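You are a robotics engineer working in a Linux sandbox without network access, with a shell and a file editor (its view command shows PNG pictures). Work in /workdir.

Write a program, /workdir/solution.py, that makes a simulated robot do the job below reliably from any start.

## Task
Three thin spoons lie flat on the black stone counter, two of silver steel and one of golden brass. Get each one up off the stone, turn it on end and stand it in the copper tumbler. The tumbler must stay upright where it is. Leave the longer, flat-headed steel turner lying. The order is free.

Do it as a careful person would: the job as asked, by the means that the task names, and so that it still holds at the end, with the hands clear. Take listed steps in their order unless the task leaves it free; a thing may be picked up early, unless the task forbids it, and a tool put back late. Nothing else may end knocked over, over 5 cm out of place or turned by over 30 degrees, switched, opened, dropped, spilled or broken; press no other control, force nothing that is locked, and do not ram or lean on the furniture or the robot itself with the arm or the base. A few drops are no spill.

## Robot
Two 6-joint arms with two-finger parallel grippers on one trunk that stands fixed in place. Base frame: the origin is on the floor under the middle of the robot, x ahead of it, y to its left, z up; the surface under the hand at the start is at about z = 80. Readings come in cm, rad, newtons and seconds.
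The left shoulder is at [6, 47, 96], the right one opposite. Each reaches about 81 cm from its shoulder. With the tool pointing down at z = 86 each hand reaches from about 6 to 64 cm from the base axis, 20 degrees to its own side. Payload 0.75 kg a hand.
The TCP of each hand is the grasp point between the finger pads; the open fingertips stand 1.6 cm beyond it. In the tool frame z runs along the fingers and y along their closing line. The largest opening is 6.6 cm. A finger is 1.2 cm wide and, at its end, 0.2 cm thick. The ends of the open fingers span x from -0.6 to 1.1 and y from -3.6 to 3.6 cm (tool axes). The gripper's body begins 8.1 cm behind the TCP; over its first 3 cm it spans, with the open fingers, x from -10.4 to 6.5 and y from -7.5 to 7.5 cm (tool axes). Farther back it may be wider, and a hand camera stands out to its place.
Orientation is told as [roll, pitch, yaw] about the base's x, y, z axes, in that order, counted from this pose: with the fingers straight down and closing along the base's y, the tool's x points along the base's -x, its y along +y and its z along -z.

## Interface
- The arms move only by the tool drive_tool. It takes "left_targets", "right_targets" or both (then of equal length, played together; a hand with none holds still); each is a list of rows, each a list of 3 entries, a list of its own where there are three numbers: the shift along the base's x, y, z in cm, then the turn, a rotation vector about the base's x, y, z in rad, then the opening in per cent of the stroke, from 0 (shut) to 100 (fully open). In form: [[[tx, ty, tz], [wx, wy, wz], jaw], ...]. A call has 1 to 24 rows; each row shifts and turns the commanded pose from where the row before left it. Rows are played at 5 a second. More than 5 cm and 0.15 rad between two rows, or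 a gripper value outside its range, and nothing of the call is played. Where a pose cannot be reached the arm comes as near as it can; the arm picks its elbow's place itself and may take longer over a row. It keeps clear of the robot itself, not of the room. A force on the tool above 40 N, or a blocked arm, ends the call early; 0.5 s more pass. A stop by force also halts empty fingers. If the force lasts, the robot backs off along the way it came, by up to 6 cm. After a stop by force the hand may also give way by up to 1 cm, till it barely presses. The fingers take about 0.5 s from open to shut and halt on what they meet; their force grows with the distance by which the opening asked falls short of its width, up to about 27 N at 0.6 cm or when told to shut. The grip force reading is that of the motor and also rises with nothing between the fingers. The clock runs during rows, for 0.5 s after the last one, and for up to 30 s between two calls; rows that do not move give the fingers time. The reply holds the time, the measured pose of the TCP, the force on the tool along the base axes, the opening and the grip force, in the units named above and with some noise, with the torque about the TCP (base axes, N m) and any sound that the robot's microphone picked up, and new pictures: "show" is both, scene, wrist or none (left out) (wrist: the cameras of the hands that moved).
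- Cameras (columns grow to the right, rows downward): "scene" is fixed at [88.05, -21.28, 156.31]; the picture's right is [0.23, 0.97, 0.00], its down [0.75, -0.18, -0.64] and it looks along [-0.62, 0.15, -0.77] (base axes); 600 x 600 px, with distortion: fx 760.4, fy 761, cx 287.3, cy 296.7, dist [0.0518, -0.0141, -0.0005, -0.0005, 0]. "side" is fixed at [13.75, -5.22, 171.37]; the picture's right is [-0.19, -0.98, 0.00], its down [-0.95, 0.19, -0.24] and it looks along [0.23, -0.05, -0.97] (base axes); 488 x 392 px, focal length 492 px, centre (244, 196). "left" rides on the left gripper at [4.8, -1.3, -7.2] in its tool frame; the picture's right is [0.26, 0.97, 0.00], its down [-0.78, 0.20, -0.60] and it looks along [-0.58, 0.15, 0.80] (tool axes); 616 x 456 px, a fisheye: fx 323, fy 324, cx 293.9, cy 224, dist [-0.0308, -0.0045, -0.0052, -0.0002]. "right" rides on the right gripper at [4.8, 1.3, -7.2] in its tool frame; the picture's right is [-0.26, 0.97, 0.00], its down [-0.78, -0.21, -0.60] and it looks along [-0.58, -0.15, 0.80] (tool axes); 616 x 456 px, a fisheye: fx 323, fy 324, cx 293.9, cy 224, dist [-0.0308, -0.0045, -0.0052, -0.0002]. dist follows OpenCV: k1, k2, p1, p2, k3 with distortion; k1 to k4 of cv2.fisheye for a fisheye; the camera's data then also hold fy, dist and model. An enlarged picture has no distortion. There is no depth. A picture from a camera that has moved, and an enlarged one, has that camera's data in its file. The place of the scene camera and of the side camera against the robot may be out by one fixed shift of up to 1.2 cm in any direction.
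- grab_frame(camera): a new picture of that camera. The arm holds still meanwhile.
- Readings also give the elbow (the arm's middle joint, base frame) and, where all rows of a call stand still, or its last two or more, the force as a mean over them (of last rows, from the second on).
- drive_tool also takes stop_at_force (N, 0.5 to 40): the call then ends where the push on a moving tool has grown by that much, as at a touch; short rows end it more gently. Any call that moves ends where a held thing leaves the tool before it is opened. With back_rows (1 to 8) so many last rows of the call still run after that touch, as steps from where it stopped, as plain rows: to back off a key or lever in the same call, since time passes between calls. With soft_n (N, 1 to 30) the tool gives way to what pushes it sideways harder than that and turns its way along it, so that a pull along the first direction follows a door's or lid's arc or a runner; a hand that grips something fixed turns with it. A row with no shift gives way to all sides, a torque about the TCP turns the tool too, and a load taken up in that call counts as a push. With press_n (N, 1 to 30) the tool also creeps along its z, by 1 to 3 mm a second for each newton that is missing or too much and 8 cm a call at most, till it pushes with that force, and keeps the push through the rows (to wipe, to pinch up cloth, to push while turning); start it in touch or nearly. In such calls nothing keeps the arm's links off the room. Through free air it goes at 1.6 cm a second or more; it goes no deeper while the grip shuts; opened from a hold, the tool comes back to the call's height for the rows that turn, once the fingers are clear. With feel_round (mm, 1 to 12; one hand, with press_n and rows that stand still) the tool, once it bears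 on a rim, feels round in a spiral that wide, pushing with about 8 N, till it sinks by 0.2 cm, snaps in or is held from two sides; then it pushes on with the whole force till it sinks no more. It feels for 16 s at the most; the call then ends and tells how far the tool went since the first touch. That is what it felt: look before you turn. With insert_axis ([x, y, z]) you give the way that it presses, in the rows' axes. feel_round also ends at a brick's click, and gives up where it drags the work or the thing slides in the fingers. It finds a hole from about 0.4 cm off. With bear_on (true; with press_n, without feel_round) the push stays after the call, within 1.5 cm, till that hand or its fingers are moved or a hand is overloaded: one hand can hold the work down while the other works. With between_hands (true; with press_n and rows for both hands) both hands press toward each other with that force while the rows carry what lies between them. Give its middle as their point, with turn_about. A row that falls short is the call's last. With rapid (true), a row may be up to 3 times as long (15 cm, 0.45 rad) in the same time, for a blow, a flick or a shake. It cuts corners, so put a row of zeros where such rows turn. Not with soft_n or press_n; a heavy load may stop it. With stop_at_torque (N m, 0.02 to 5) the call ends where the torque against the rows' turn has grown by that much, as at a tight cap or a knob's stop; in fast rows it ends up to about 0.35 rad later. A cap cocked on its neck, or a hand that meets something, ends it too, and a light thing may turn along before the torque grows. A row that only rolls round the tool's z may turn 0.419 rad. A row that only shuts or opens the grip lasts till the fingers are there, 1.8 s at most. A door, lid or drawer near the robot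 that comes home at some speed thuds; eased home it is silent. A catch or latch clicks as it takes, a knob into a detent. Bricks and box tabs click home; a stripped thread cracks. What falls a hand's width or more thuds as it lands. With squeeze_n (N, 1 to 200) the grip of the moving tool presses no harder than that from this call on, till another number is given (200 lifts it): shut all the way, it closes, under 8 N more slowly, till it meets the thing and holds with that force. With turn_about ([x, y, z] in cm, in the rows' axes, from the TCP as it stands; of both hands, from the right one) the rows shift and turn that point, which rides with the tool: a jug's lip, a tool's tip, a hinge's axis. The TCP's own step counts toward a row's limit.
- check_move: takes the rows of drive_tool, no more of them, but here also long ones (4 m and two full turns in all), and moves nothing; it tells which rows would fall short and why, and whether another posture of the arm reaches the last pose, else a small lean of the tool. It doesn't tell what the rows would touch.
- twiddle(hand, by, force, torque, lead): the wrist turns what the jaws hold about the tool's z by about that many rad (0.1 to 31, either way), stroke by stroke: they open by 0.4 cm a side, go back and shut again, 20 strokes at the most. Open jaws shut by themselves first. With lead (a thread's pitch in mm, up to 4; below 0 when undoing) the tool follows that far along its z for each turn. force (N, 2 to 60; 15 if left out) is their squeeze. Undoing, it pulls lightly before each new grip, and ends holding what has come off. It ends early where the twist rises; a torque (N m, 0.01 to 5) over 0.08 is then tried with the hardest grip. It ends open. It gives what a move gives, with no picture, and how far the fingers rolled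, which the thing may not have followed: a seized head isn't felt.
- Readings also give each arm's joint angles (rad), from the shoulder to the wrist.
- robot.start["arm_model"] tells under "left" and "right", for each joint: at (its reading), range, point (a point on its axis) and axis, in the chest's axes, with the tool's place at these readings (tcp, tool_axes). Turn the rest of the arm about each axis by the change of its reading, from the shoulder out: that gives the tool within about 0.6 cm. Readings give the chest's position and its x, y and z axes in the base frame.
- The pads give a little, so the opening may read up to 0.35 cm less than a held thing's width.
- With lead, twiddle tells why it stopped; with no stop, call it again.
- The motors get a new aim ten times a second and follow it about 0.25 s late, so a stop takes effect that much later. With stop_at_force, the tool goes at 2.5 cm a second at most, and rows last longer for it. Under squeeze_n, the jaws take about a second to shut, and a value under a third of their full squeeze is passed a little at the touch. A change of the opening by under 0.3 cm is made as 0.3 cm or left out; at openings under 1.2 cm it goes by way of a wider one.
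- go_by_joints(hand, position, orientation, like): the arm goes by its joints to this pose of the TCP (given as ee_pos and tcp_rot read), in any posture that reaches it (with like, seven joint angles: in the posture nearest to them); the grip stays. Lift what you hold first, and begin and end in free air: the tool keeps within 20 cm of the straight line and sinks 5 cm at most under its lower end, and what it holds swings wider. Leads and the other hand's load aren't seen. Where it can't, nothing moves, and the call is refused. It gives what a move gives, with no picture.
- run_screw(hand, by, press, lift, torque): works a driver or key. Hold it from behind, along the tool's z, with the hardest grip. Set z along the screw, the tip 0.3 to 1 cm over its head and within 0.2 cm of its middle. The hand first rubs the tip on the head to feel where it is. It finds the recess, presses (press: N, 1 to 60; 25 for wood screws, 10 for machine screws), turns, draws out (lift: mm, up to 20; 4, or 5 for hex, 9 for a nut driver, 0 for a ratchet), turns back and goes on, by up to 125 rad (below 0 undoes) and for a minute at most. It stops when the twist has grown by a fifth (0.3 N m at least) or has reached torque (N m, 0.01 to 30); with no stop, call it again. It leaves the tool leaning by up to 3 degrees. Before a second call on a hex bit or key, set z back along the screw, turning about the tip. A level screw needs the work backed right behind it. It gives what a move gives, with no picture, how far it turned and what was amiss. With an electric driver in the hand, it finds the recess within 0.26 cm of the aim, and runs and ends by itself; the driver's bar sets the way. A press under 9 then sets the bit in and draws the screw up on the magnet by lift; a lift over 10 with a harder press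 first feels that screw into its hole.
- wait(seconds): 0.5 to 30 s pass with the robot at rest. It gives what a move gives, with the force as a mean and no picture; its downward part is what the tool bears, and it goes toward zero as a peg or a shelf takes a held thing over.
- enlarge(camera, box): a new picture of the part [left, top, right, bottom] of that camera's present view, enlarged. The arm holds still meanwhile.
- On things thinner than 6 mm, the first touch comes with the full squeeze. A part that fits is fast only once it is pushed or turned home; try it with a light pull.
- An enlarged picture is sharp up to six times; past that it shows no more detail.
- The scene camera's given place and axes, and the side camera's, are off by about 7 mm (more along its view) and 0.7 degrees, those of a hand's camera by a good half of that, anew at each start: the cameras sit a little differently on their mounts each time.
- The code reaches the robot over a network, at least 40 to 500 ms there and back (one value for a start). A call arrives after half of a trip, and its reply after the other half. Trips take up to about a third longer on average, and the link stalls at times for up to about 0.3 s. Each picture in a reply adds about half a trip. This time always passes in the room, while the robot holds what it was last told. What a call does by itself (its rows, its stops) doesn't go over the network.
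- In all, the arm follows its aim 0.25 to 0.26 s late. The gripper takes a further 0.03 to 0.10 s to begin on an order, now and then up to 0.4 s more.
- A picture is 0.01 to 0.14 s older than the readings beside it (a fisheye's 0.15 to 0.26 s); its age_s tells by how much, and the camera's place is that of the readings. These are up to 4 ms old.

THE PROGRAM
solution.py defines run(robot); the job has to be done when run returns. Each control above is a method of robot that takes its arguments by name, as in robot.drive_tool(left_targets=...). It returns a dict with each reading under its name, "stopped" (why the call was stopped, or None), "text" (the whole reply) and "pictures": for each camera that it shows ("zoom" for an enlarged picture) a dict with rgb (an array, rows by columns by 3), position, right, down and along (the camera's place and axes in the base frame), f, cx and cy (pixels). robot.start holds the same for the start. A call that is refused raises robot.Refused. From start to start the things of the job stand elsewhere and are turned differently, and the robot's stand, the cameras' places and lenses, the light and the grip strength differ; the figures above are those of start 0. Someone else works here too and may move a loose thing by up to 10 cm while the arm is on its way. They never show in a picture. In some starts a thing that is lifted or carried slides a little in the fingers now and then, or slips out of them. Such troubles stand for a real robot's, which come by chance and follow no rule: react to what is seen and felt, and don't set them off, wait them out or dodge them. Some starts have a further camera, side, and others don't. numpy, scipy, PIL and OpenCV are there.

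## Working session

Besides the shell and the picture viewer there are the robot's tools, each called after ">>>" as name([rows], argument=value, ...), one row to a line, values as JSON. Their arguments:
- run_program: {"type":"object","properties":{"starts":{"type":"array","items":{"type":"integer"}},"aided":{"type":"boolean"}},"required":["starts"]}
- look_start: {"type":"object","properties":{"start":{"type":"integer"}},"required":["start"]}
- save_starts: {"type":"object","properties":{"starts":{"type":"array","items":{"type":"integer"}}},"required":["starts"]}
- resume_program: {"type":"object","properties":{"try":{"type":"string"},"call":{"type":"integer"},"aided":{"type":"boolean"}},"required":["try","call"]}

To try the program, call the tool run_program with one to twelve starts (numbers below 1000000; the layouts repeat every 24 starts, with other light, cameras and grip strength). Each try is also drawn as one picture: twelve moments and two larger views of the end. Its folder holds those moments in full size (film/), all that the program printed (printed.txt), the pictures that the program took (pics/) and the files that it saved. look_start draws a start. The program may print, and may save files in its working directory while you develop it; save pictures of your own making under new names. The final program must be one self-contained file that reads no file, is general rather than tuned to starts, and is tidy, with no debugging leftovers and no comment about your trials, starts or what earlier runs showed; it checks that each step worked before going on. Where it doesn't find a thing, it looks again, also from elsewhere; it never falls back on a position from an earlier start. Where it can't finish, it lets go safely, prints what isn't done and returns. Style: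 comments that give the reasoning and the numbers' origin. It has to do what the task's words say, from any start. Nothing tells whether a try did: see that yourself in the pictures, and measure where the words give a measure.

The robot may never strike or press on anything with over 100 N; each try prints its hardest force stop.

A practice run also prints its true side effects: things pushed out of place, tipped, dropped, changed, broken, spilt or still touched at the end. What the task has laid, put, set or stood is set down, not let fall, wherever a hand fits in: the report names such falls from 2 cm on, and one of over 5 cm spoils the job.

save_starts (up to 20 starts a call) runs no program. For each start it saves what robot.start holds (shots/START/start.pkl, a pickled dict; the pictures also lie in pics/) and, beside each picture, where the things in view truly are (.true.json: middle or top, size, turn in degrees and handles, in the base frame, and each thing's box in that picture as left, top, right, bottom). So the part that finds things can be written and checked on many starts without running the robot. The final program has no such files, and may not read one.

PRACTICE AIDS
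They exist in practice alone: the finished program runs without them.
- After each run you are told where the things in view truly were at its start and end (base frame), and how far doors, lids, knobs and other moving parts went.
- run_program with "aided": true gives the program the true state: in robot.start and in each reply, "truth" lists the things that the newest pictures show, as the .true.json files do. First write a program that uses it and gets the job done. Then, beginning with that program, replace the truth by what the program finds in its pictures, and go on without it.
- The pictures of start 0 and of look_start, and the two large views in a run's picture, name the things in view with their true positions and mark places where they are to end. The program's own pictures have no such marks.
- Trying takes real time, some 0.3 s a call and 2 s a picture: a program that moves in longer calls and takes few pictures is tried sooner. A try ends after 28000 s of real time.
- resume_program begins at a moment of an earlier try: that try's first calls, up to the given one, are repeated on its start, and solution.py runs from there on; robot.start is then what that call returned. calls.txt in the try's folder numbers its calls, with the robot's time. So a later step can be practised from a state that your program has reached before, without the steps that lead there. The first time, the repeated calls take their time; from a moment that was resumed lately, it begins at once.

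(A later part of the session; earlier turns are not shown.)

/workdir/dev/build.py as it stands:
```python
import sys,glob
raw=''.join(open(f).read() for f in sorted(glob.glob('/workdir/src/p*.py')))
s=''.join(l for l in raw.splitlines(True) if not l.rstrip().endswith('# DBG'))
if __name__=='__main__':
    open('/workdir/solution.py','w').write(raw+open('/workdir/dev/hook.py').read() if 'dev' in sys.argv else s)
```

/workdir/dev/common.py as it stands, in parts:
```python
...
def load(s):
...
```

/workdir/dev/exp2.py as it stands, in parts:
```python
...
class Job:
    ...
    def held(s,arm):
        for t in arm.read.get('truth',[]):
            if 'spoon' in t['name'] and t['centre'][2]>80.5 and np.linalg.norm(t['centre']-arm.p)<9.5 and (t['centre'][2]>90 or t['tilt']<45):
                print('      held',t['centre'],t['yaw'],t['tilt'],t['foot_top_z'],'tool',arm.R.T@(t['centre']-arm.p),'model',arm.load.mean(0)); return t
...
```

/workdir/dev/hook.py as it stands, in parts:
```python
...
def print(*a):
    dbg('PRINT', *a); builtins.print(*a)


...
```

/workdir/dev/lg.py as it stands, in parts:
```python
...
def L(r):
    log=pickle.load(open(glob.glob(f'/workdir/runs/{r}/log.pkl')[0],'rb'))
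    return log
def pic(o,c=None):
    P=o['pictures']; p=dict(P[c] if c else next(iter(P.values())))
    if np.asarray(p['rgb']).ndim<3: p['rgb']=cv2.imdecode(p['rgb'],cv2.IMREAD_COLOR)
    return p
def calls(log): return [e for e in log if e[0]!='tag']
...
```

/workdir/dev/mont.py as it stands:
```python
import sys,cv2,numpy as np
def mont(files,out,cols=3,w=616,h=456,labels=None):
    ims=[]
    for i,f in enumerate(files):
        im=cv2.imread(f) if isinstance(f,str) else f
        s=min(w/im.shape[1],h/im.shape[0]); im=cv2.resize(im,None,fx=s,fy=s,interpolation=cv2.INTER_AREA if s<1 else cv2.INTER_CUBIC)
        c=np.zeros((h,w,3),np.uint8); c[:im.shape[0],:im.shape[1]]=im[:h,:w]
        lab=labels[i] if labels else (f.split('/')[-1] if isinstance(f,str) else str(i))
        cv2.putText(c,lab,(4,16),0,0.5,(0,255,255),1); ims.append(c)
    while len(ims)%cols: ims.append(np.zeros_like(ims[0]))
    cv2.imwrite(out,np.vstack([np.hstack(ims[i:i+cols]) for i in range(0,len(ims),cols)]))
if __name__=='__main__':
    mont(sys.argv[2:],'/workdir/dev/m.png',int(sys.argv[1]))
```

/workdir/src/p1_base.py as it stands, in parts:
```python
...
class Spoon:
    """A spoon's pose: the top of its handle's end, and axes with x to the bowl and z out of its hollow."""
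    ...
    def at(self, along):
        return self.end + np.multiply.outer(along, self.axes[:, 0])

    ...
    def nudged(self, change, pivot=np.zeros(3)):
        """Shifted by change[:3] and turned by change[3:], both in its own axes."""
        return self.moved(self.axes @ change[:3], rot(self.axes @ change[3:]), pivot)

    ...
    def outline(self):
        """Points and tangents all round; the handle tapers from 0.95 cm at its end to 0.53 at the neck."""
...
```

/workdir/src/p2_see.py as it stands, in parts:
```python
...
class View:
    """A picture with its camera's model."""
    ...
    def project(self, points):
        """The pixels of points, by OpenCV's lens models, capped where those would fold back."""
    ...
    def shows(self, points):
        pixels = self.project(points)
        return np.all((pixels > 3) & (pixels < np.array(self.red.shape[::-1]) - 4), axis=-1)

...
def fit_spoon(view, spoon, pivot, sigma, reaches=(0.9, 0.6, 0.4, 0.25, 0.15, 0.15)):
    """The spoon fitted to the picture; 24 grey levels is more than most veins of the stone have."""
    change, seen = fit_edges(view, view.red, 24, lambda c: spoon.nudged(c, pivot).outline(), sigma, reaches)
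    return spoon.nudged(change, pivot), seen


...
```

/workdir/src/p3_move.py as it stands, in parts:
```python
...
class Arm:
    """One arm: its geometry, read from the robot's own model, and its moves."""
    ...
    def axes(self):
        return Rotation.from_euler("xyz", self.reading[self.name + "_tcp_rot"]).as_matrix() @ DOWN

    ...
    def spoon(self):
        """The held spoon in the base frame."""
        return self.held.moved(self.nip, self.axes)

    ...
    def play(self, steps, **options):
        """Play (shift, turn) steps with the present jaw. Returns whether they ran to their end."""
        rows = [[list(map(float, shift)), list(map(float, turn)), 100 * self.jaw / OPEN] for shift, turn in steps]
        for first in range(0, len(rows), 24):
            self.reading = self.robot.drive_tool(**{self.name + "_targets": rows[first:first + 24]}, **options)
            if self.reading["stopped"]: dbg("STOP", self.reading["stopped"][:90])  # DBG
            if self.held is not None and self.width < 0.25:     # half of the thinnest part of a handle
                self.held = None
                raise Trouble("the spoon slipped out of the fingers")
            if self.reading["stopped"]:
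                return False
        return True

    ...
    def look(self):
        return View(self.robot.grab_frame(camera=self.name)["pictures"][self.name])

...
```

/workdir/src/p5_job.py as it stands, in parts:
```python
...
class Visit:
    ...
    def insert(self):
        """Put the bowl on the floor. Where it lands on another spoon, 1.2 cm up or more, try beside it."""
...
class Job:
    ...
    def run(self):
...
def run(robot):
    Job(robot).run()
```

```bash
cd /workdir; for r in runs/012_start*; do echo == $r; grep -B5 -A2 "PRINT" $r/dbg.txt | cut -c1-190; done
```

```text
== runs/012_start48
== runs/012_start49
30| survey [34.   2.  89.8] [([50.0, 11.0], -117, 15.55), ([42.0, 24.0], 174, 15.55), ([37.0, -35.0], -138, 17.55)] 
30| PLAN left 2.6 0 20 0 
37| rim [34.1  2.1 89.6] high [34.3  3.6 89.7] low [34.2  3.1 89.7] plumb [-3.7  0.6 -0. ] 
40| sight [(-0.91, [-1.2, 1.3, 0.2], 15.55)] 
43|   track 0.0 0.0 0.0 
43| PRINT Trying again: the spoon is no longer under the hand 
49| survey [34.1  2.1 89.6] [([50.0, 4.0], -118, 15.55), ([42.0, 24.0], 174, 15.55), ([37.0, -35.0], -138, 17.55)] 
49| PLAN left 2.6 0.3 15 (array([50.,  4.]), -100) 
--
88|  down [ 0.  0. -0.] z 80.07 
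90|  shut w 0.79 z 80.07 
91|  refit [ 2.4 -0.1 -1. ] [-0.924, -0.015, 0.382] [1.0, 0.81, 0.5] w 0.79 
94|  refit [ 2.4 -0.1 -0.9] [-0.933, -0.008, 0.36] [1.0, 0.81, 0.55] w 0.79 
95| STOP stopped in row 4 (left hand): the held thing left the tool; the commanded pose is now the  
95| PRINT Trying again: the spoon slipped out of the fingers 
99| survey [34.2  2.1 89.6] [([52.0, 5.0], -97, 15.55), ([42.0, 24.0], 174, 15.55), ([37.0, -35.0], -138, 17.55)] 
99| PLAN left 2.6 0 30 0 
== runs/012_start50
== runs/012_start51
115|  after 
119| survey [46.3  6.6 88.6] [([48.0, -13.0], 176, 17.55)] 
119| PLAN right 2.6 3.14 15 (array([ 46., -16.]), 140) 
122| sight [(-0.93, [-0.8, 0.3, 1.1], 17.55)] 
125|   track 0.0 0.8 0.0 
125| PRINT Trying again: the spoon is no longer under the hand 
132| survey [46.3  6.6 88.6] [([48.0, -13.0], 176, 17.55)] 
132| PLAN right 5 3.14 15 (array([ 46., -16.]), 140) 
135| sight [(-0.93, [-0.7, 0.3, 1.1], 17.55)] 
138|   track 0.0 0.83 0.0 
138| PRINT Trying again: the spoon is no longer under the hand 
145| survey [46.3  6.6 88.6] [([48.0, -13.0], 176, 17.55)] 
145| PLAN right 7.5 3.14 15 (array([ 46., -16.]), 140) 
== runs/012_start53
46|  bottom [ 0.4  0.2 -9.3] 
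50|  after 
54| survey [39.4  0.7 89.6] [([37.0, 26.0], -27, 15.55), ([54.0, 20.0], 75, 15.55)] 
54| PLAN left 2.6 0 10 0 
60| rim [41.8 -1.2 90.5] high [41.2  1.6 90.3] low [41.4  0.6 90.3] plumb [-6.7 -1.5 -0. ] 
60| PRINT Trying again: there is no free way for the left arm 
64| survey [41.8 -1.2 90.5] [([37.0, 26.0], -27, 15.55), ([54.0, 20.0], 75, 15.55)] 
64| PLAN left 2.6 3.14 15 (array([54., 20.]), 20) 
67| sight [(-0.97, [0.2, 0.2, 0.5], 15.55)] 
70|   track 0.0 0.14 0.0 
70| PRINT Trying again: the spoon is no longer under the hand 
77| survey [41.8 -1.2 90.5] [([37.0, 26.0], -27, 15.55), ([54.0, 20.0], 75, 15.55)] 
77| PLAN left 2.6 0 10 0 
--
119|  after 
123| survey [41.5 -1.1 90.5] [([54.0, 20.0], 75, 15.55)] 
123| PLAN left 5 3.14 15 (array([54., 20.]), 20) 
126| sight [(-0.97, [0.2, 0.1, 0.5], 15.55)] 
129|   track 0.83 0.11 0.0 
129| PRINT Trying again: the spoon is no longer under the hand 
136| survey [41.5 -1.1 90.5] [([54.0, 20.0], 75, 15.55)] 
136| PLAN left 7.5 3.14 15 (array([54., 20.]), 20) 
== runs/012_start57
21|  down [ 0.7 -0.5 -0.7] z 80.08 
23|  shut w 0.81 z 80.07 
24|  refit [ 2.9  0.2 -1.9] [-0.925, -0.009, 0.379] [1.0, 1.0, 0.55] w 0.81 
27|  refit [ 2.8  0.2 -1.8] [-0.937, -0.006, 0.35] [1.0, 1.0, 0.55] w 0.81 
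28| STOP stopped in row 5 (right hand): the held thing left the tool; the commanded pose is now the 
28| PRINT Trying again: the spoon slipped out of the fingers 
31| survey [ 32.  -17.1  90.4] [([52.0, -30.0], 55, 17.55), ([35.0, 15.0], 136, 15.55), ([51.0, 19.0], -105, 15.55)] 
31| PLAN right 2.6 0 10 0 
--
70|  after 
74| survey [ 32.  -17.1  90.3] [([35.0, 15.0], 136, 15.55), ([51.0, 19.0], -105, 15.55)] 
74| PLAN left 2.6 3.14 15 (array([38., 12.]), 80) 
76| sight [(-0.93, [-0.2, -1.3, 0.3], 15.55)] 
79|   track 0.0 0.0 0.0 
79| PRINT Trying again: the spoon is no longer under the hand 
86| survey [ 32.  -17.1  90.3] [([35.0, 10.0], 135, 15.55), ([51.0, 19.0], -105, 15.55)] 
86| PLAN left 2.6 3.14 15 (array([38.,  8.]), 80) 
88| sight [(-0.92, [-0.3, -1.5, 0.3], 15.55)] 
91|   track 0.33 0.91 0.0 
91| PRINT Trying again: the spoon is no longer under the hand 
98| survey [ 32.  -17.1  90.3] [([35.0, 10.0], 135, 15.55), ([51.0, 19.0], -105, 15.55)] 
98| PLAN left 5 3.14 15 (array([38.,  8.]), 80) 
--
105|  near [-0.5  0.1  1.5] 
107|  near [ 0.1 -0.1  0.9] 
110|  down [-0.2 -0.2 -0.5] z 80.21 
112|  shut w 0.73 z 80.15 
114| STOP stopped in row 4 (left hand): the held thing left the tool; the commanded pose is now the  
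114| PRINT Trying again: the spoon slipped out of the fingers 
118| survey [ 32.  -17.1  90.3] [([36.0, 9.0], 132, 15.55), ([51.0, 19.0], -105, 15.55)] 
118| PLAN left 2.6 0 15 (array([50., 20.]), -100) 
== runs/012_start58
3| stove -49.0 
7| survey [46.   1.  89.8] [([42.0, 32.0], -149, 15.55), ([60.0, -10.0], -133, 17.55), ([59.0, 29.0], 23, 15.55)] 
7| PLAN right 10 3.14 30 (array([ 54., -24.]), -60) 
10| sight [(-0.93, [-1.3, 0.4, -0.1], 17.55)] 
13|   track 0.0 0.03 0.0 
13| PRINT Trying again: the spoon is no longer under the hand 
20| survey [46.   1.  89.8] [([42.0, 32.0], -149, 15.55), ([53.0, -12.0], -134, 17.55), ([59.0, 29.0], 23, 15.55)] 
20| PLAN right 7.5 3.14 15 (array([ 46., -16.]), 140) 
--
25| sight [(-0.98, [-0.2, -0.2, -0.4], 17.55)] 
28|  near [-0.3 -0.3  2.4] 
31|  down [-0.4 -0.4 -0.1] z 80.3 
33|  shut w 0.58 z 80.21 
36| STOP stopped in row 7 (right hand): the held thing left the tool; the commanded pose is now the 
36| PRINT Trying again: the spoon slipped out of the fingers 
40| survey [46.   1.  89.8] [([42.0, 32.0], -149, 15.55), ([52.0, -12.0], -161, 17.55), ([59.0, 29.0], 23, 15.55)] 
40| PLAN left 2.6 0 20 0 
--
172|  near [0.2 0.1 1.6] 
176|  down [ 0.1 -0.3 -0.3] z 80.74 
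178|  shut w 0.79 z 80.72 
179|  refit [ 2.5  0.1 -1. ] [-0.97, -0.009, 0.244] [1.0, 1.0, 0.59] w 0.79 
181| STOP stopped in row 4 (right hand): the held thing left the tool; the commanded pose is now the 
181| PRINT Trying again: the spoon slipped out of the fingers 
185| survey [47.8 -1.5 89.1] [([48.0, -17.0], 144, 17.55)] 
185| PLAN right 2.6 0 10 0 
== runs/012_start62
== runs/012_start64
116|  near [0.1 0.3 2.6] 
120|  down [ 0.1  0.7 -0.2] z 80.7 
122|  shut w 0.83 z 80.7 
123|  refit [ 2.5 -0.3 -0.9] [-0.966, -0.011, 0.259] [1.0, 1.0, 0.55] w 0.83 
125| STOP stopped in row 4 (left hand): the held thing left the tool; the commanded pose is now the  
125| PRINT Trying again: the spoon slipped out of the fingers 
131| survey [58.1  4.9 89.4] [([56.0, 28.0], -122, 15.55), ([47.0, -24.0], -33, 17.55)] 
131| PLAN left 2.6 0 10 -10 
== runs/012_start67
== runs/012_start69
44|  near [ 0.2 -0.4  2.4] 
47|  down [ 0.2 -0.4 -0.3] z 80.39 
49|  shut w 0.82 z 80.36 
50|  refit [ 2.4 -0.6 -1.4] [-0.93, 0.022, 0.367] [1.0, 1.0, 0.73] w 0.82 
53|  refit [ 2.5 -0.6 -1.4] [-0.935, 0.018, 0.354] [1.0, 1.0, 0.82] w 0.8 
53| PRINT Trying again: there is no free way for the left arm 
64| survey [30.8 -6.8 89.3] [([39.0, -9.0], -104, 17.55), ([38.0, 32.0], -42, 15.55), ([60.0, 16.0], -143, 15.55)] 
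64| PLAN left 2.6 0 30 -10 
== runs/012_start71
```

View /workdir/runs/012_start49/film.png

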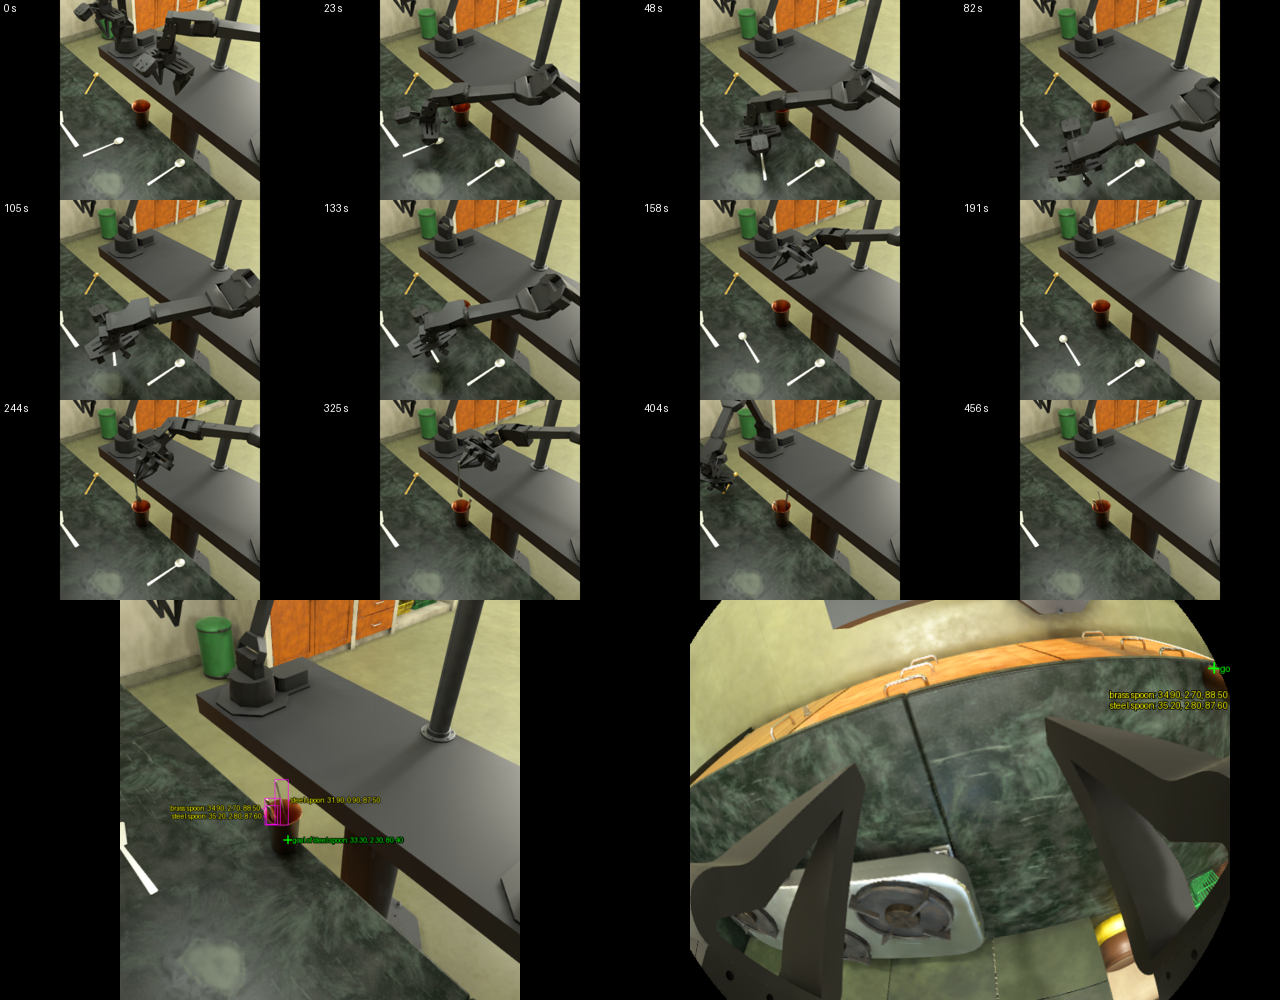

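```bash
cd /workdir && cat dev/pm.py dev/lg.py dev/t_track2.py; python3 dev/pm.py 3 012_start51:122,125,138 012_start53:67,70,129 012_start57:88,91
```

```text
"montage of pictures: run:call ..."
import sys; sys.path.insert(0,'/workdir/dev')
from lg import *
ims=[];lab=[]; cache={}
for a in sys.argv[2:]:
    r,c=a.split(':'); r=r if '_' in r else r
    if r not in cache: cache={r:calls(L(r))}
    for c in c.split(','):
        c=max(i for i in range(int(c)+1) if cache[r][i][2].get("pictures")); p=pic(cache[r][c][2]); ims.append(np.ascontiguousarray(p['rgb'][...,::-1])); lab.append(f'{r}:{c}')
w=int(sys.argv[1]); k={2:616,3:500,4:400}[w]
mont(ims,'/workdir/dev/m.png',w,k,int(k*456/616),lab)
import pickle,numpy as np,cv2,sys,glob
sys.path.insert(0,'/workdir/dev')
from mont import mont
def L(r):
    log=pickle.load(open(glob.glob(f'/workdir/runs/{r}/log.pkl')[0],'rb'))
    return log
def pic(o,c=None):
    P=o['pictures']; p=dict(P[c] if c else next(iter(P.values())))
    if np.asarray(p['rgb']).ndim<3: p['rgb']=cv2.imdecode(p['rgb'],cv2.IMREAD_COLOR)
    return p
def calls(log): return [e for e in log if e[0]!='tag']
def tags(log):
    "(call number, tag dict, last reply with a picture)"
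    out=[]; n=-1; last=None
    for name,k,o in log:
        if name=='tag': out.append((n,k,last))
        else:
            n+=1
            if o.get('pictures'): last=o
    return out
import sys,os; sys.path.insert(0,'/workdir/dev')
from lg import *
from build import s as SRC
exec(SRC)
rows=[]
for r in sorted(glob.glob('runs/008*')+glob.glob('runs/010*')):
    r=os.path.basename(r); log=L(r); C=calls(log); T=tags(log)
    for (n0,k0,_),(n1,k1,o) in zip(T,T[1:]):
        if k0['name']=='near' and k1['name'] in('near','down'):
            v=View(pic(o)); sp,seen=fit_spoon(v,Spoon(**k0['spoon']),k1['nip'],[0.6,0.6,0.4,0.01,0.02,0.05]); shown=v.shows(sp.outline()[0])
            e,s,b=(seen[p].sum()/max(shown[p].sum(),4) for p in (Spoon.END,Spoon.SIDES,Spoon.BOWL))
            rows.append((round(s,2),round(e+b,2),round(norm(sp.at(2.6)-Spoon(**k1['spoon']).at(2.6)),2),r[1:3]+r[9:],n1))
f=lambda L:str(L).replace('np.float64','')
print(len(rows)); print(f(sorted(rows)[:6])); print(f(sorted(rows,key=lambda x:x[1])[:6])); print(f(sorted(rows,key=lambda x:-x[2])[:6]))
```

View /workdir/dev/m.png

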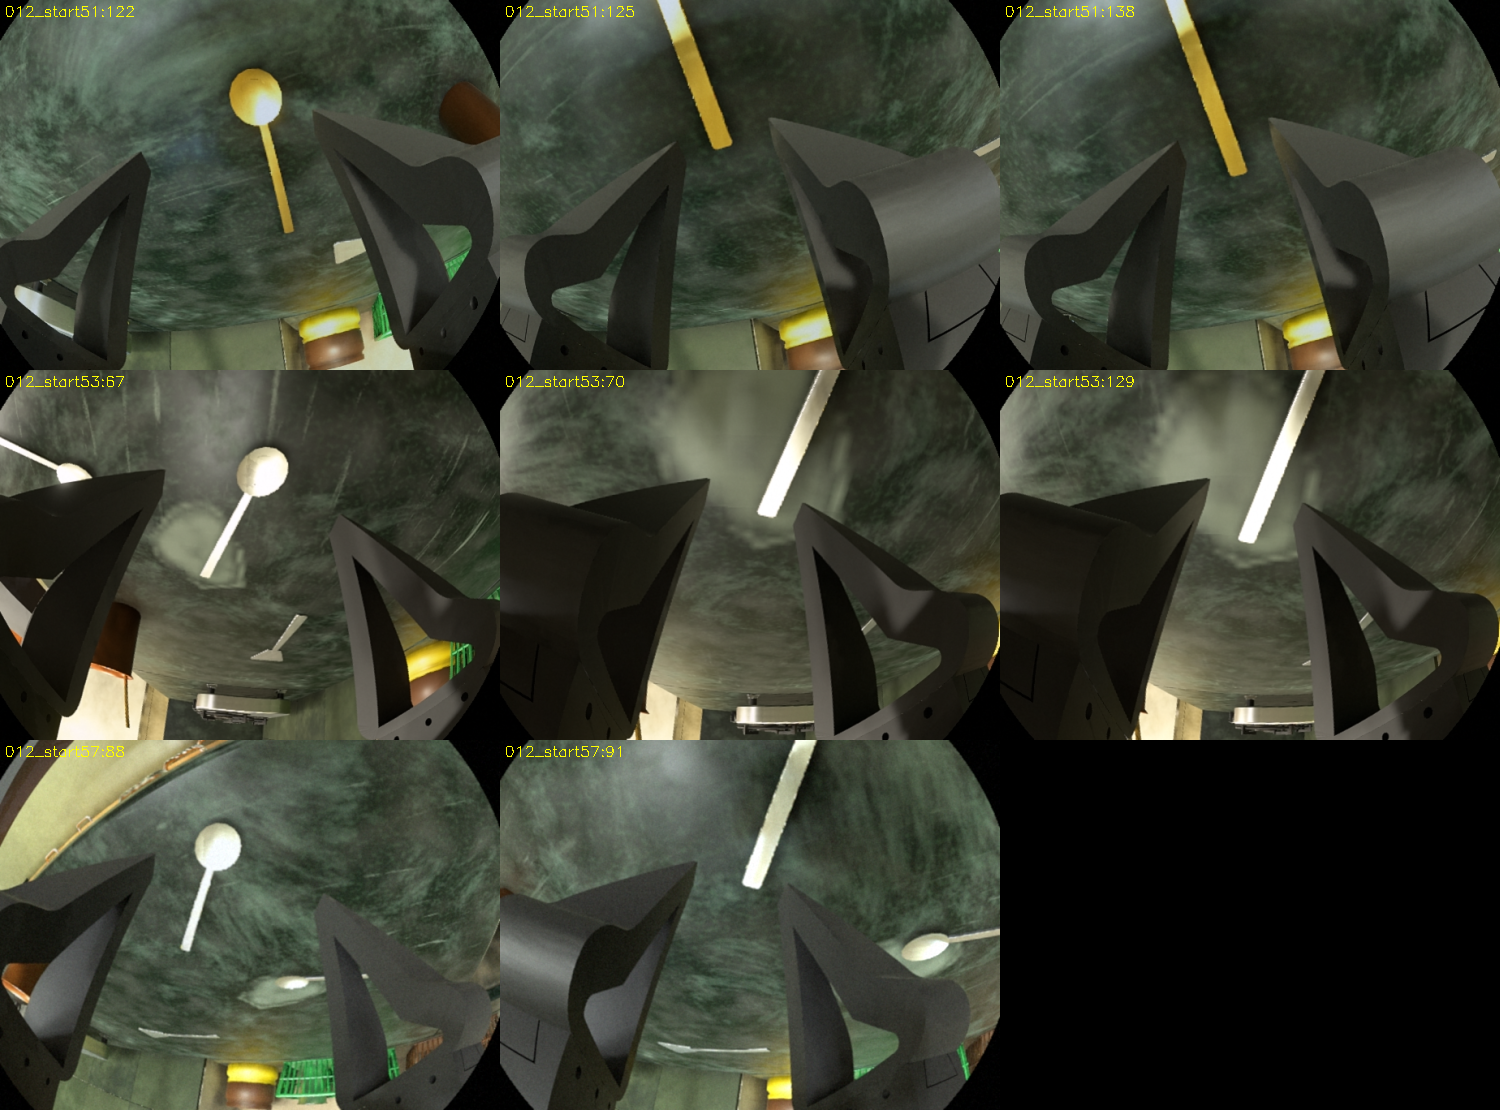

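```bash
cd /workdir && cp -r src dev/src_v3 && cat > dev/replay.py <<'EOF'
"replay run 012 with the source that made it; collect the inputs of track() and failed routes"
import sys,os; sys.path.insert(0,'/workdir/dev')
from lg import *
raw=''.join(open(f).read() for f in sorted(glob.glob('/workdir/dev/src_v3/p*.py')))
exec(''.join(l for l in raw.splitlines(True) if not l.rstrip().endswith('# DBG')))
def unpack(o):
    o=dict(o)
    if o.get('pictures'): o['pictures']={c:pic(o,c) for c in o['pictures']}
    return o
class Fake:
    class Refused(Exception): pass
    def __init__(s,C): s.C=C; s.i=0; s.start=unpack(C[0][2])
    def nxt(s,n):
        s.i+=1; assert s.C[s.i][0]==n,(s.i,n); return unpack(s.C[s.i][2])
    def drive_tool(s,**k): return s.nxt('drive_tool')
    def grab_frame(s,**k): return s.nxt('grab_frame')
_track=track; _route=Arm.route; _straddle=straddle
def straddle(spoon,grasp):
    global G,K; G=grasp; K=0; return _straddle(spoon,grasp)
def track(arm,spoon):
    global K
    row=dict(run=r,call=F.i+1,k=K,spoon=dict(end=spoon.end,axes=spoon.axes,length=spoon.length),nip=arm.nip,grasp=tuple(G[1:]),pic=next(iter(F.C[F.i+1][2]['pictures'].values())),ok=False); rows.append(row); K+=1
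    out=_track(arm,spoon); row.update(ok=True,out=dict(end=out.end,axes=out.axes,length=out.length)); return out
def route(self,goal):
    try: return _route(self,goal)
    except Trouble:
        R=self.room
        routes.append(dict(run=r,call=F.i,name=self.name,reading={k:v for k,v in self.reading.items() if k!='pictures'},goal=goal,jaw=self.jaw,held=None if self.held is None else dict(end=self.held.end,axes=self.held.axes,length=self.held.length),room=(R.rim,R.lean_to,R.stove_side))); raise
Arm.route=route
rows=[];routes=[]
for r in sys.argv[2:]:
    F=Fake(calls(L(r))); print(r,flush=True)
    try: run(F)
    except Exception as e: print('diverged',repr(e))
pickle.dump((rows,routes),open(sys.argv[1],'wb'))
EOF
(OMP_NUM_THREADS=1 timeout 570 python3 dev/replay.py /tmp/rp_a.pkl 012_start{48,49,50,51,53,57} > /tmp/rp_a.txt 2>&1 &) ; OMP_NUM_THREADS=1 timeout 570 python3 dev/replay.py /tmp/rp_b.pkl 012_start{58,62,64,67,69,71} > /tmp/rp_b.txt 2>&1; while pgrep -f replay.py >/dev/null; do sleep 2; done; cat /tmp/rp_a.txt /tmp/rp_b.txt
```

```text
012_start48
012_start49
Trying again: the spoon is no longer under the hand
Trying again: the spoon slipped out of the fingers
012_start50
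012_start51
Trying again: the spoon is no longer under the hand
Trying again: the spoon is no longer under the hand
012_start53
Trying again: there is no free way for the left arm
Trying again: the spoon is no longer under the hand
Trying again: the spoon is no longer under the hand
012_start57
Trying again: the spoon slipped out of the fingers
Trying again: the spoon is no longer under the hand
Trying again: the spoon is no longer under the hand
Trying again: the spoon slipped out of the fingers
012_start58
Trying again: the spoon is no longer under the hand
Trying again: the spoon slipped out of the fingers
Trying again: the spoon slipped out of the fingers
012_start62
012_start64
Trying again: the spoon slipped out of the fingers
012_start67
012_start69
Trying again: there is no free way for the left arm
012_start71
```

```bash
cd /workdir && cat > dev/t_track3.py <<'EOF'
import sys,os; sys.path.insert(0,'/workdir/dev')
from lg import *
from build import s as SRC
exec(SRC)
np.set_printoptions(precision=1,suppress=True,linewidth=200)
rows=pickle.load(open('/tmp/rp_a.pkl','rb'))[0]+pickle.load(open('/tmp/rp_b.pkl','rb'))[0]
def score(v,sp,seen):
    shown=v.shows(sp.outline()[0])
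    return np.array([seen[p].sum()/max(shown[p].sum(),4) for p in (Spoon.END,Spoon.SIDES,Spoon.BOWL)])
ims=[];lab=[]
for R in rows:
    if R['k']: continue
    p=dict(R['pic']); p['rgb']=cv2.imdecode(p['rgb'],cv2.IMREAD_COLOR); v=View(p); s0=Spoon(**R['spoon']); al=R['grasp'][0]
    res=[]
    for d in [(0,0)]+[(a,b) for a in(-1.2,0,1.2) for b in(-1,0,1) if a or b]:
        sp,seen=fit_spoon(v,s0.nudged(np.array([*d,0,0,0,0])),R['nip'],[0.6,0.6,0.4,0.01,0.02,0.05]); res.append((score(v,sp,seen),d,sp))
    b=max(res,key=lambda x:x[0][1]+.5*(x[0][0]+x[0][2]))
    f=lambda sp:s0.axes.T@(sp.at(al)-s0.at(al))
    print(R['run'][9:],R['call'],np.array(R['grasp']),R['ok'],res[0][0],f(res[0][2]),'| best',b[0],b[1],f(b[2]))
    if not R['ok']:
        im=np.ascontiguousarray(p['rgb'][...,::-1])
        for sp,c in((s0,(0,0,255)),(b[2],(0,255,0))):
            for q in v.project(sp.outline()[0]): cv2.circle(im,tuple(int(x) for x in q),2,c,-1)
        ims.append(im); lab.append('%s:%d'%(R['run'],R['call']))
mont(ims,'/workdir/dev/m.png',3,500,370,lab)
EOF
python3 dev/t_track3.py
```

```text
48 18 [2.6 0.  0.2] True [1. 1. 1.] [-0.   0.1  0.1] | best [1. 1. 1.] (0, 0) [-0.   0.1  0.1]
48 59 [2.6 0.  0.3] True [1. 1. 1.] [-0.   0.   0.2] | best [1. 1. 1.] (0, 0) [-0.   0.   0.2]
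48 97 [7.5 3.1 0.5] True [1. 1. 1.] [-0.  -0.3 -0. ] | best [1. 1. 1.] (0, 0) [-0.  -0.3 -0. ]
48 130 [2.6 0.  0.3] True [1. 1. 1.] [-0.1  0.1  0.1] | best [1. 1. 1.] (0, 0) [-0.1  0.1  0.1]
49 12 [10.   2.8  0.3] True [1. 1. 1.] [-0.1 -0.2 -0.1] | best [1. 1. 1.] (0, 0) [-0.1 -0.2 -0.1]
49 43 [2.6 0.  0.3] False [0. 0. 0.] [-0.7  0.1 -0.1] | best [0.  0.1 0.3] (0, -1) [-0.2 -1.4 -0. ]
49 55 [2.6 0.3 0.3] True [1.  1.  0.7] [0.1 0.1 0. ] | best [1.  1.  0.7] (0, 0) [0.1 0.1 0. ]
49 85 [2.6 0.  0.3] True [1. 1. 1.] [ 0.2  0.1 -0. ] | best [1. 1. 1.] (0, 0) [ 0.2  0.1 -0. ]
49 112 [2.6 0.  0.5] True [1. 1. 1.] [ 0.3  0.1 -0. ] | best [1. 1. 1.] (0, 0) [ 0.3  0.1 -0. ]
49 156 [2.6 0.  0.3] True [1.  1.  0.4] [ 0.2  0.2 -0.1] | best [1.  1.  0.4] (0, 0) [ 0.2  0.2 -0.1]
49 202 [2.6 0.  0.3] True [1.  1.  0.8] [-0.  -0.1  0.2] | best [1.  1.  0.9] (1.2, -1) [ 0.  -0.1  0.1]
50 12 [2.6 0.  0.7] True [1. 1. 1.] [0.1 0.5 0.2] | best [1. 1. 1.] (0, 0) [0.1 0.5 0.2]
50 48 [2.6 0.  0.3] True [1. 1. 1.] [-0.1  0.5  0.2] | best [1. 1. 1.] (0, 0) [-0.1  0.5  0.2]
50 92 [2.6 0.  0.3] True [1. 1. 1.] [ 0.  -0.   0.3] | best [1. 1. 1.] (0, 0) [ 0.  -0.   0.3]
50 138 [2.6 0.  0.3] True [1. 1. 1.] [-0.3 -0.1  0.2] | best [1. 1. 1.] (0, 0) [-0.3 -0.1  0.2]
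51 19 [2.6 0.  0.3] True [1. 1. 1.] [-0.6 -0.3 -0.1] | best [1. 1. 1.] (0, 0) [-0.6 -0.3 -0.1]
51 56 [5.  3.1 0.3] True [1. 1. 0.] [-0.3  0.2  0.4] | best [1. 1. 0.] (0, 0) [-0.3  0.2  0.4]
51 86 [2.6 0.  0.3] True [1. 1. 1.] [-0.3 -0.2 -0. ] | best [1. 1. 1.] (0, 0) [-0.3 -0.2 -0. ]
51 125 [2.6 3.1 0.3] False [0.  0.8 0. ] [-0.3  0.3  0.1] | best [1. 1. 0.] (1.2, 0) [ 1.1  0.3 -0.3]
51 138 [5.  3.1 0.3] False [0.  0.8 0. ] [0.  0.2 0. ] | best [1. 1. 0.] (1.2, 0) [ 1.3  0.2 -0.2]
51 151 [7.5 3.1 0.3] True [1. 1. 0.] [ 0.9  0.2 -0.4] | best [1. 1. 0.] (0, 0) [ 0.9  0.2 -0.4]
51 187 [2.6 0.  0.2] True [1. 1. 1.] [ 0.4 -0.2  0.2] | best [1. 1. 1.] (0, 0) [ 0.4 -0.2  0.2]
53 21 [2.6 0.  0.2] True [1. 1. 1.] [ 0.1 -0.1 -0.1] | best [1. 1. 1.] (0, 0) [ 0.1 -0.1 -0.1]
53 70 [2.6 3.1 0.3] False [0.  0.1 0. ] [-0.  -0.8  0.1] | best [1. 1. 0.] (0, -1) [ 0.6 -1.6  0.1]
53 89 [2.6 0.  0.2] True [1. 1. 1.] [0.  0.3 0.2] | best [1. 1. 1.] (0, 0) [0.  0.3 0.2]
53 129 [5.  3.1 0.3] False [0.8 0.1 0. ] [ 0.1 -1.1 -0. ] | best [1. 1. 0.] (0, -1) [ 0.6 -1.3  0. ]
53 142 [7.5 3.1 0.3] True [0.  0.9 1. ] [ 0.4 -0.9  0.3] | best [1. 1. 1.] (0, -1) [ 0.4 -1.  -0.1]
53 177 [2.6 0.  0.3] True [1. 1. 1.] [0.  0.2 0.1] | best [1. 1. 1.] (0, 0) [0.  0.2 0.1]
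57 18 [2.6 0.  0.3] True [1. 1. 1.] [0.1 0.1 0.2] | best [1. 1. 1.] (0, 0) [0.1 0.1 0.2]
57 43 [2.6 0.  0.2] True [1. 1. 1.] [0.1 0.1 0.2] | best [1. 1. 1.] (0, 0) [0.1 0.1 0.2]
57 79 [2.6 3.1 0.3] False [0. 0. 0.] [-0.1 -0.1  0. ] | best [0.  0.2 0. ] (-1.2, 1) [-1.4  1.7  0.1]
57 91 [2.6 3.1 0.3] False [0.3 0.9 0. ] [-0.1 -0.5  0.2] | best [1. 1. 0.] (0, -1) [ 0.6 -0.6 -0.1]
57 103 [5.  3.1 0.3] True [1. 1. 0.] [ 0.5 -0.3 -0. ] | best [1. 1. 0.] (0, 0) [ 0.5 -0.3 -0. ]
57 124 [2.6 0.  0.3] True [1. 1. 1.] [ 0.5 -0.   0.3] | best [1. 1. 1.] (0, 0) [ 0.5 -0.   0.3]
57 155 [2.6 0.  0.2] True [1. 1. 1.] [ 0.4 -0.1  0.3] | best [1. 1. 1.] (0, 0) [ 0.4 -0.1  0.3]
57 194 [7.5 3.1 0.3] True [1. 1. 1.] [ 0.1 -0.1 -0.1] | best [1.  1.  1.2] (1.2, 0) [ 0.1 -0.1 -0.1]
57 223 [2.6 0.  0.3] True [1. 1. 1.] [0.  0.2 0.3] | best [1. 1. 1.] (0, 0) [0.  0.2 0.3]
58 13 [10.   3.1  0.5] False [0. 0. 0.] [-0.1 -0.1  0.1] | best [0.7 0.  0. ] (0, -1) [-0.1 -0.8  0.2]
58 28 [10.   3.1  0.3] True [1. 1. 1.] [0.  0.1 0.2] | best [1. 1. 1.] (0, 0) [0.  0.1 0.2]
58 55 [2.6 0.  0.3] True [1. 1. 1.] [ 0.1 -0.   0. ] | best [1. 1. 1.] (0, 0) [ 0.1 -0.   0. ]
58 101 [2.6 0.  0.3] True [1. 1. 1.] [-0.2  0.1  0. ] | best [1. 1. 1.] (0, 0) [-0.2  0.1  0. ]
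58 138 [10.   3.1  0. ] True [1. 1. 1.] [-0.1  0.1  0.2] | best [1. 1. 1.] (0, 0) [-0.1  0.1  0.2]
58 172 [2.6 0.  0.3] True [1. 1. 1.] [-0.7 -0.  -0.1] | best [1. 1. 1.] (0, 0) [-0.7 -0.  -0.1]
58 200 [2.6 0.  0.2] True [1. 1. 1.] [-0.4  0.  -0.1] | best [1. 1. 1.] (0, 0) [-0.4  0.  -0.1]
62 18 [2.6 0.  0.3] True [1. 1. 1.] [-0.4  0.1 -0. ] | best [1. 1. 1.] (0, 0) [-0.4  0.1 -0. ]
62 55 [2.6 3.1 0. ] True [1. 1. 0.] [0.1 0.5 0.1] | best [1. 1. 0.] (0, 0) [0.1 0.5 0.1]
62 87 [2.6 0.  0.3] True [1. 1. 1.] [0.3 0.  0. ] | best [1. 1. 1.] (0, 0) [0.3 0.  0. ]
62 127 [10.   3.1  0.3] True [1. 1. 1.] [ 0.1  0.3 -0.2] | best [1. 1. 1.] (0, 0) [ 0.1  0.3 -0.2]
62 159 [2.6 0.  0.3] True [1. 1. 1.] [-0.1  0.3  0.1] | best [1. 1. 1.] (0, 0) [-0.1  0.3  0.1]
64 12 [7.5 3.1 0.3] True [1. 1. 1.] [-0.4 -0.3  0.5] | best [1. 1. 1.] (0, 0) [-0.4 -0.3  0.5]
64 44 [2.6 0.  0.2] True [1. 1. 1.] [-0.1 -0.2  0. ] | best [1. 1. 1.] (0, 0) [-0.1 -0.2  0. ]
64 82 [2.6 3.1 0.3] True [1. 1. 0.] [ 0.4 -0.1  0. ] | best [1. 1. 0.] (0, 0) [ 0.4 -0.1  0. ]
64 116 [2.6 0.  0.3] True [1. 1. 1.] [-0.5 -0.2  0. ] | best [1. 1. 1.] (0, 0) [-0.5 -0.2  0. ]
64 144 [2.6 0.  0.2] True [1. 1. 1.] [-0.4 -0.2 -0. ] | best [1. 1. 1.] (0, 0) [-0.4 -0.2 -0. ]
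64 181 [2.6 0.  0.3] True [1. 1. 1.] [-0.1 -0.2 -0.2] | best [1. 1. 1.] (0, 0) [-0.1 -0.2 -0.2]
64 218 [2.6 0.  0.3] True [1.  1.  0.9] [-0.2  0.6 -0.1] | best [1.  1.  0.9] (-1.2, 0) [-0.3  0.6  0. ]
67 20 [2.6 0.  0.3] True [1. 1. 1.] [ 0.5 -0.1  0.3] | best [1. 1. 1.] (0, 0) [ 0.5 -0.1  0.3]
67 63 [2.6 0.  0.3] True [1. 1. 1.] [-0.2  0.4 -0.1] | best [1. 1. 1.] (0, 0) [-0.2  0.4 -0.1]
67 102 [2.6 3.1 0.3] True [1. 1. 0.] [-0.2 -0.9  0.3] | best [1. 1. 0.] (0, 0) [-0.2 -0.9  0.3]
67 135 [2.6 0.  0.3] True [1. 1. 1.] [-0.3  0.4  0.1] | best [1. 1. 1.] (0, 0) [-0.3  0.4  0.1]
69 11 [10.   3.4  0.7] True [1. 1. 1.] [-0.   0.1 -0. ] | best [1. 1. 1.] (0, 0) [-0.   0.1 -0. ]
69 44 [2.6 0.  0.3] True [1. 1. 1.] [-0.1  0.3  0.3] | best [1. 1. 1.] (0, 0) [-0.1  0.3  0.3]
69 80 [2.6 0.  0.5] True [1. 1. 1.] [-0.1  0.4  0.3] | best [1. 1. 1.] (0, 0) [-0.1  0.4  0.3]
69 122 [10.   3.1  0.7] True [1. 1. 1.] [0.4 0.  0.1] | best [1. 1. 1.] (0, 0) [0.4 0.  0.1]
69 154 [2.6 0.  0.3] True [1. 1. 1.] [-0.3  0.3  0.1] | best [1. 1. 1.] (0, 0) [-0.3  0.3  0.1]
69 199 [2.6 0.  0.2] True [1. 1. 1.] [0.  0.4 0.2] | best [1. 1. 1.] (0, 0) [0.  0.4 0.2]
71 21 [2.6 0.  0.3] True [1. 1. 1.] [-1.  -0.1 -0.1] | best [1. 1. 1.] (0, 0) [-1.  -0.1 -0.1]
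71 67 [2.6 0.  0.2] True [1. 1. 1.] [-0.4  0.1 -0.3] | best [1. 1. 1.] (0, 0) [-0.4  0.1 -0.3]
71 112 [2.6 0.  0.3] True [1. 1. 1.] [-0.2 -0.2 -0.1] | best [1. 1. 1.] (0, 0) [-0.2 -0.2 -0.1]
```

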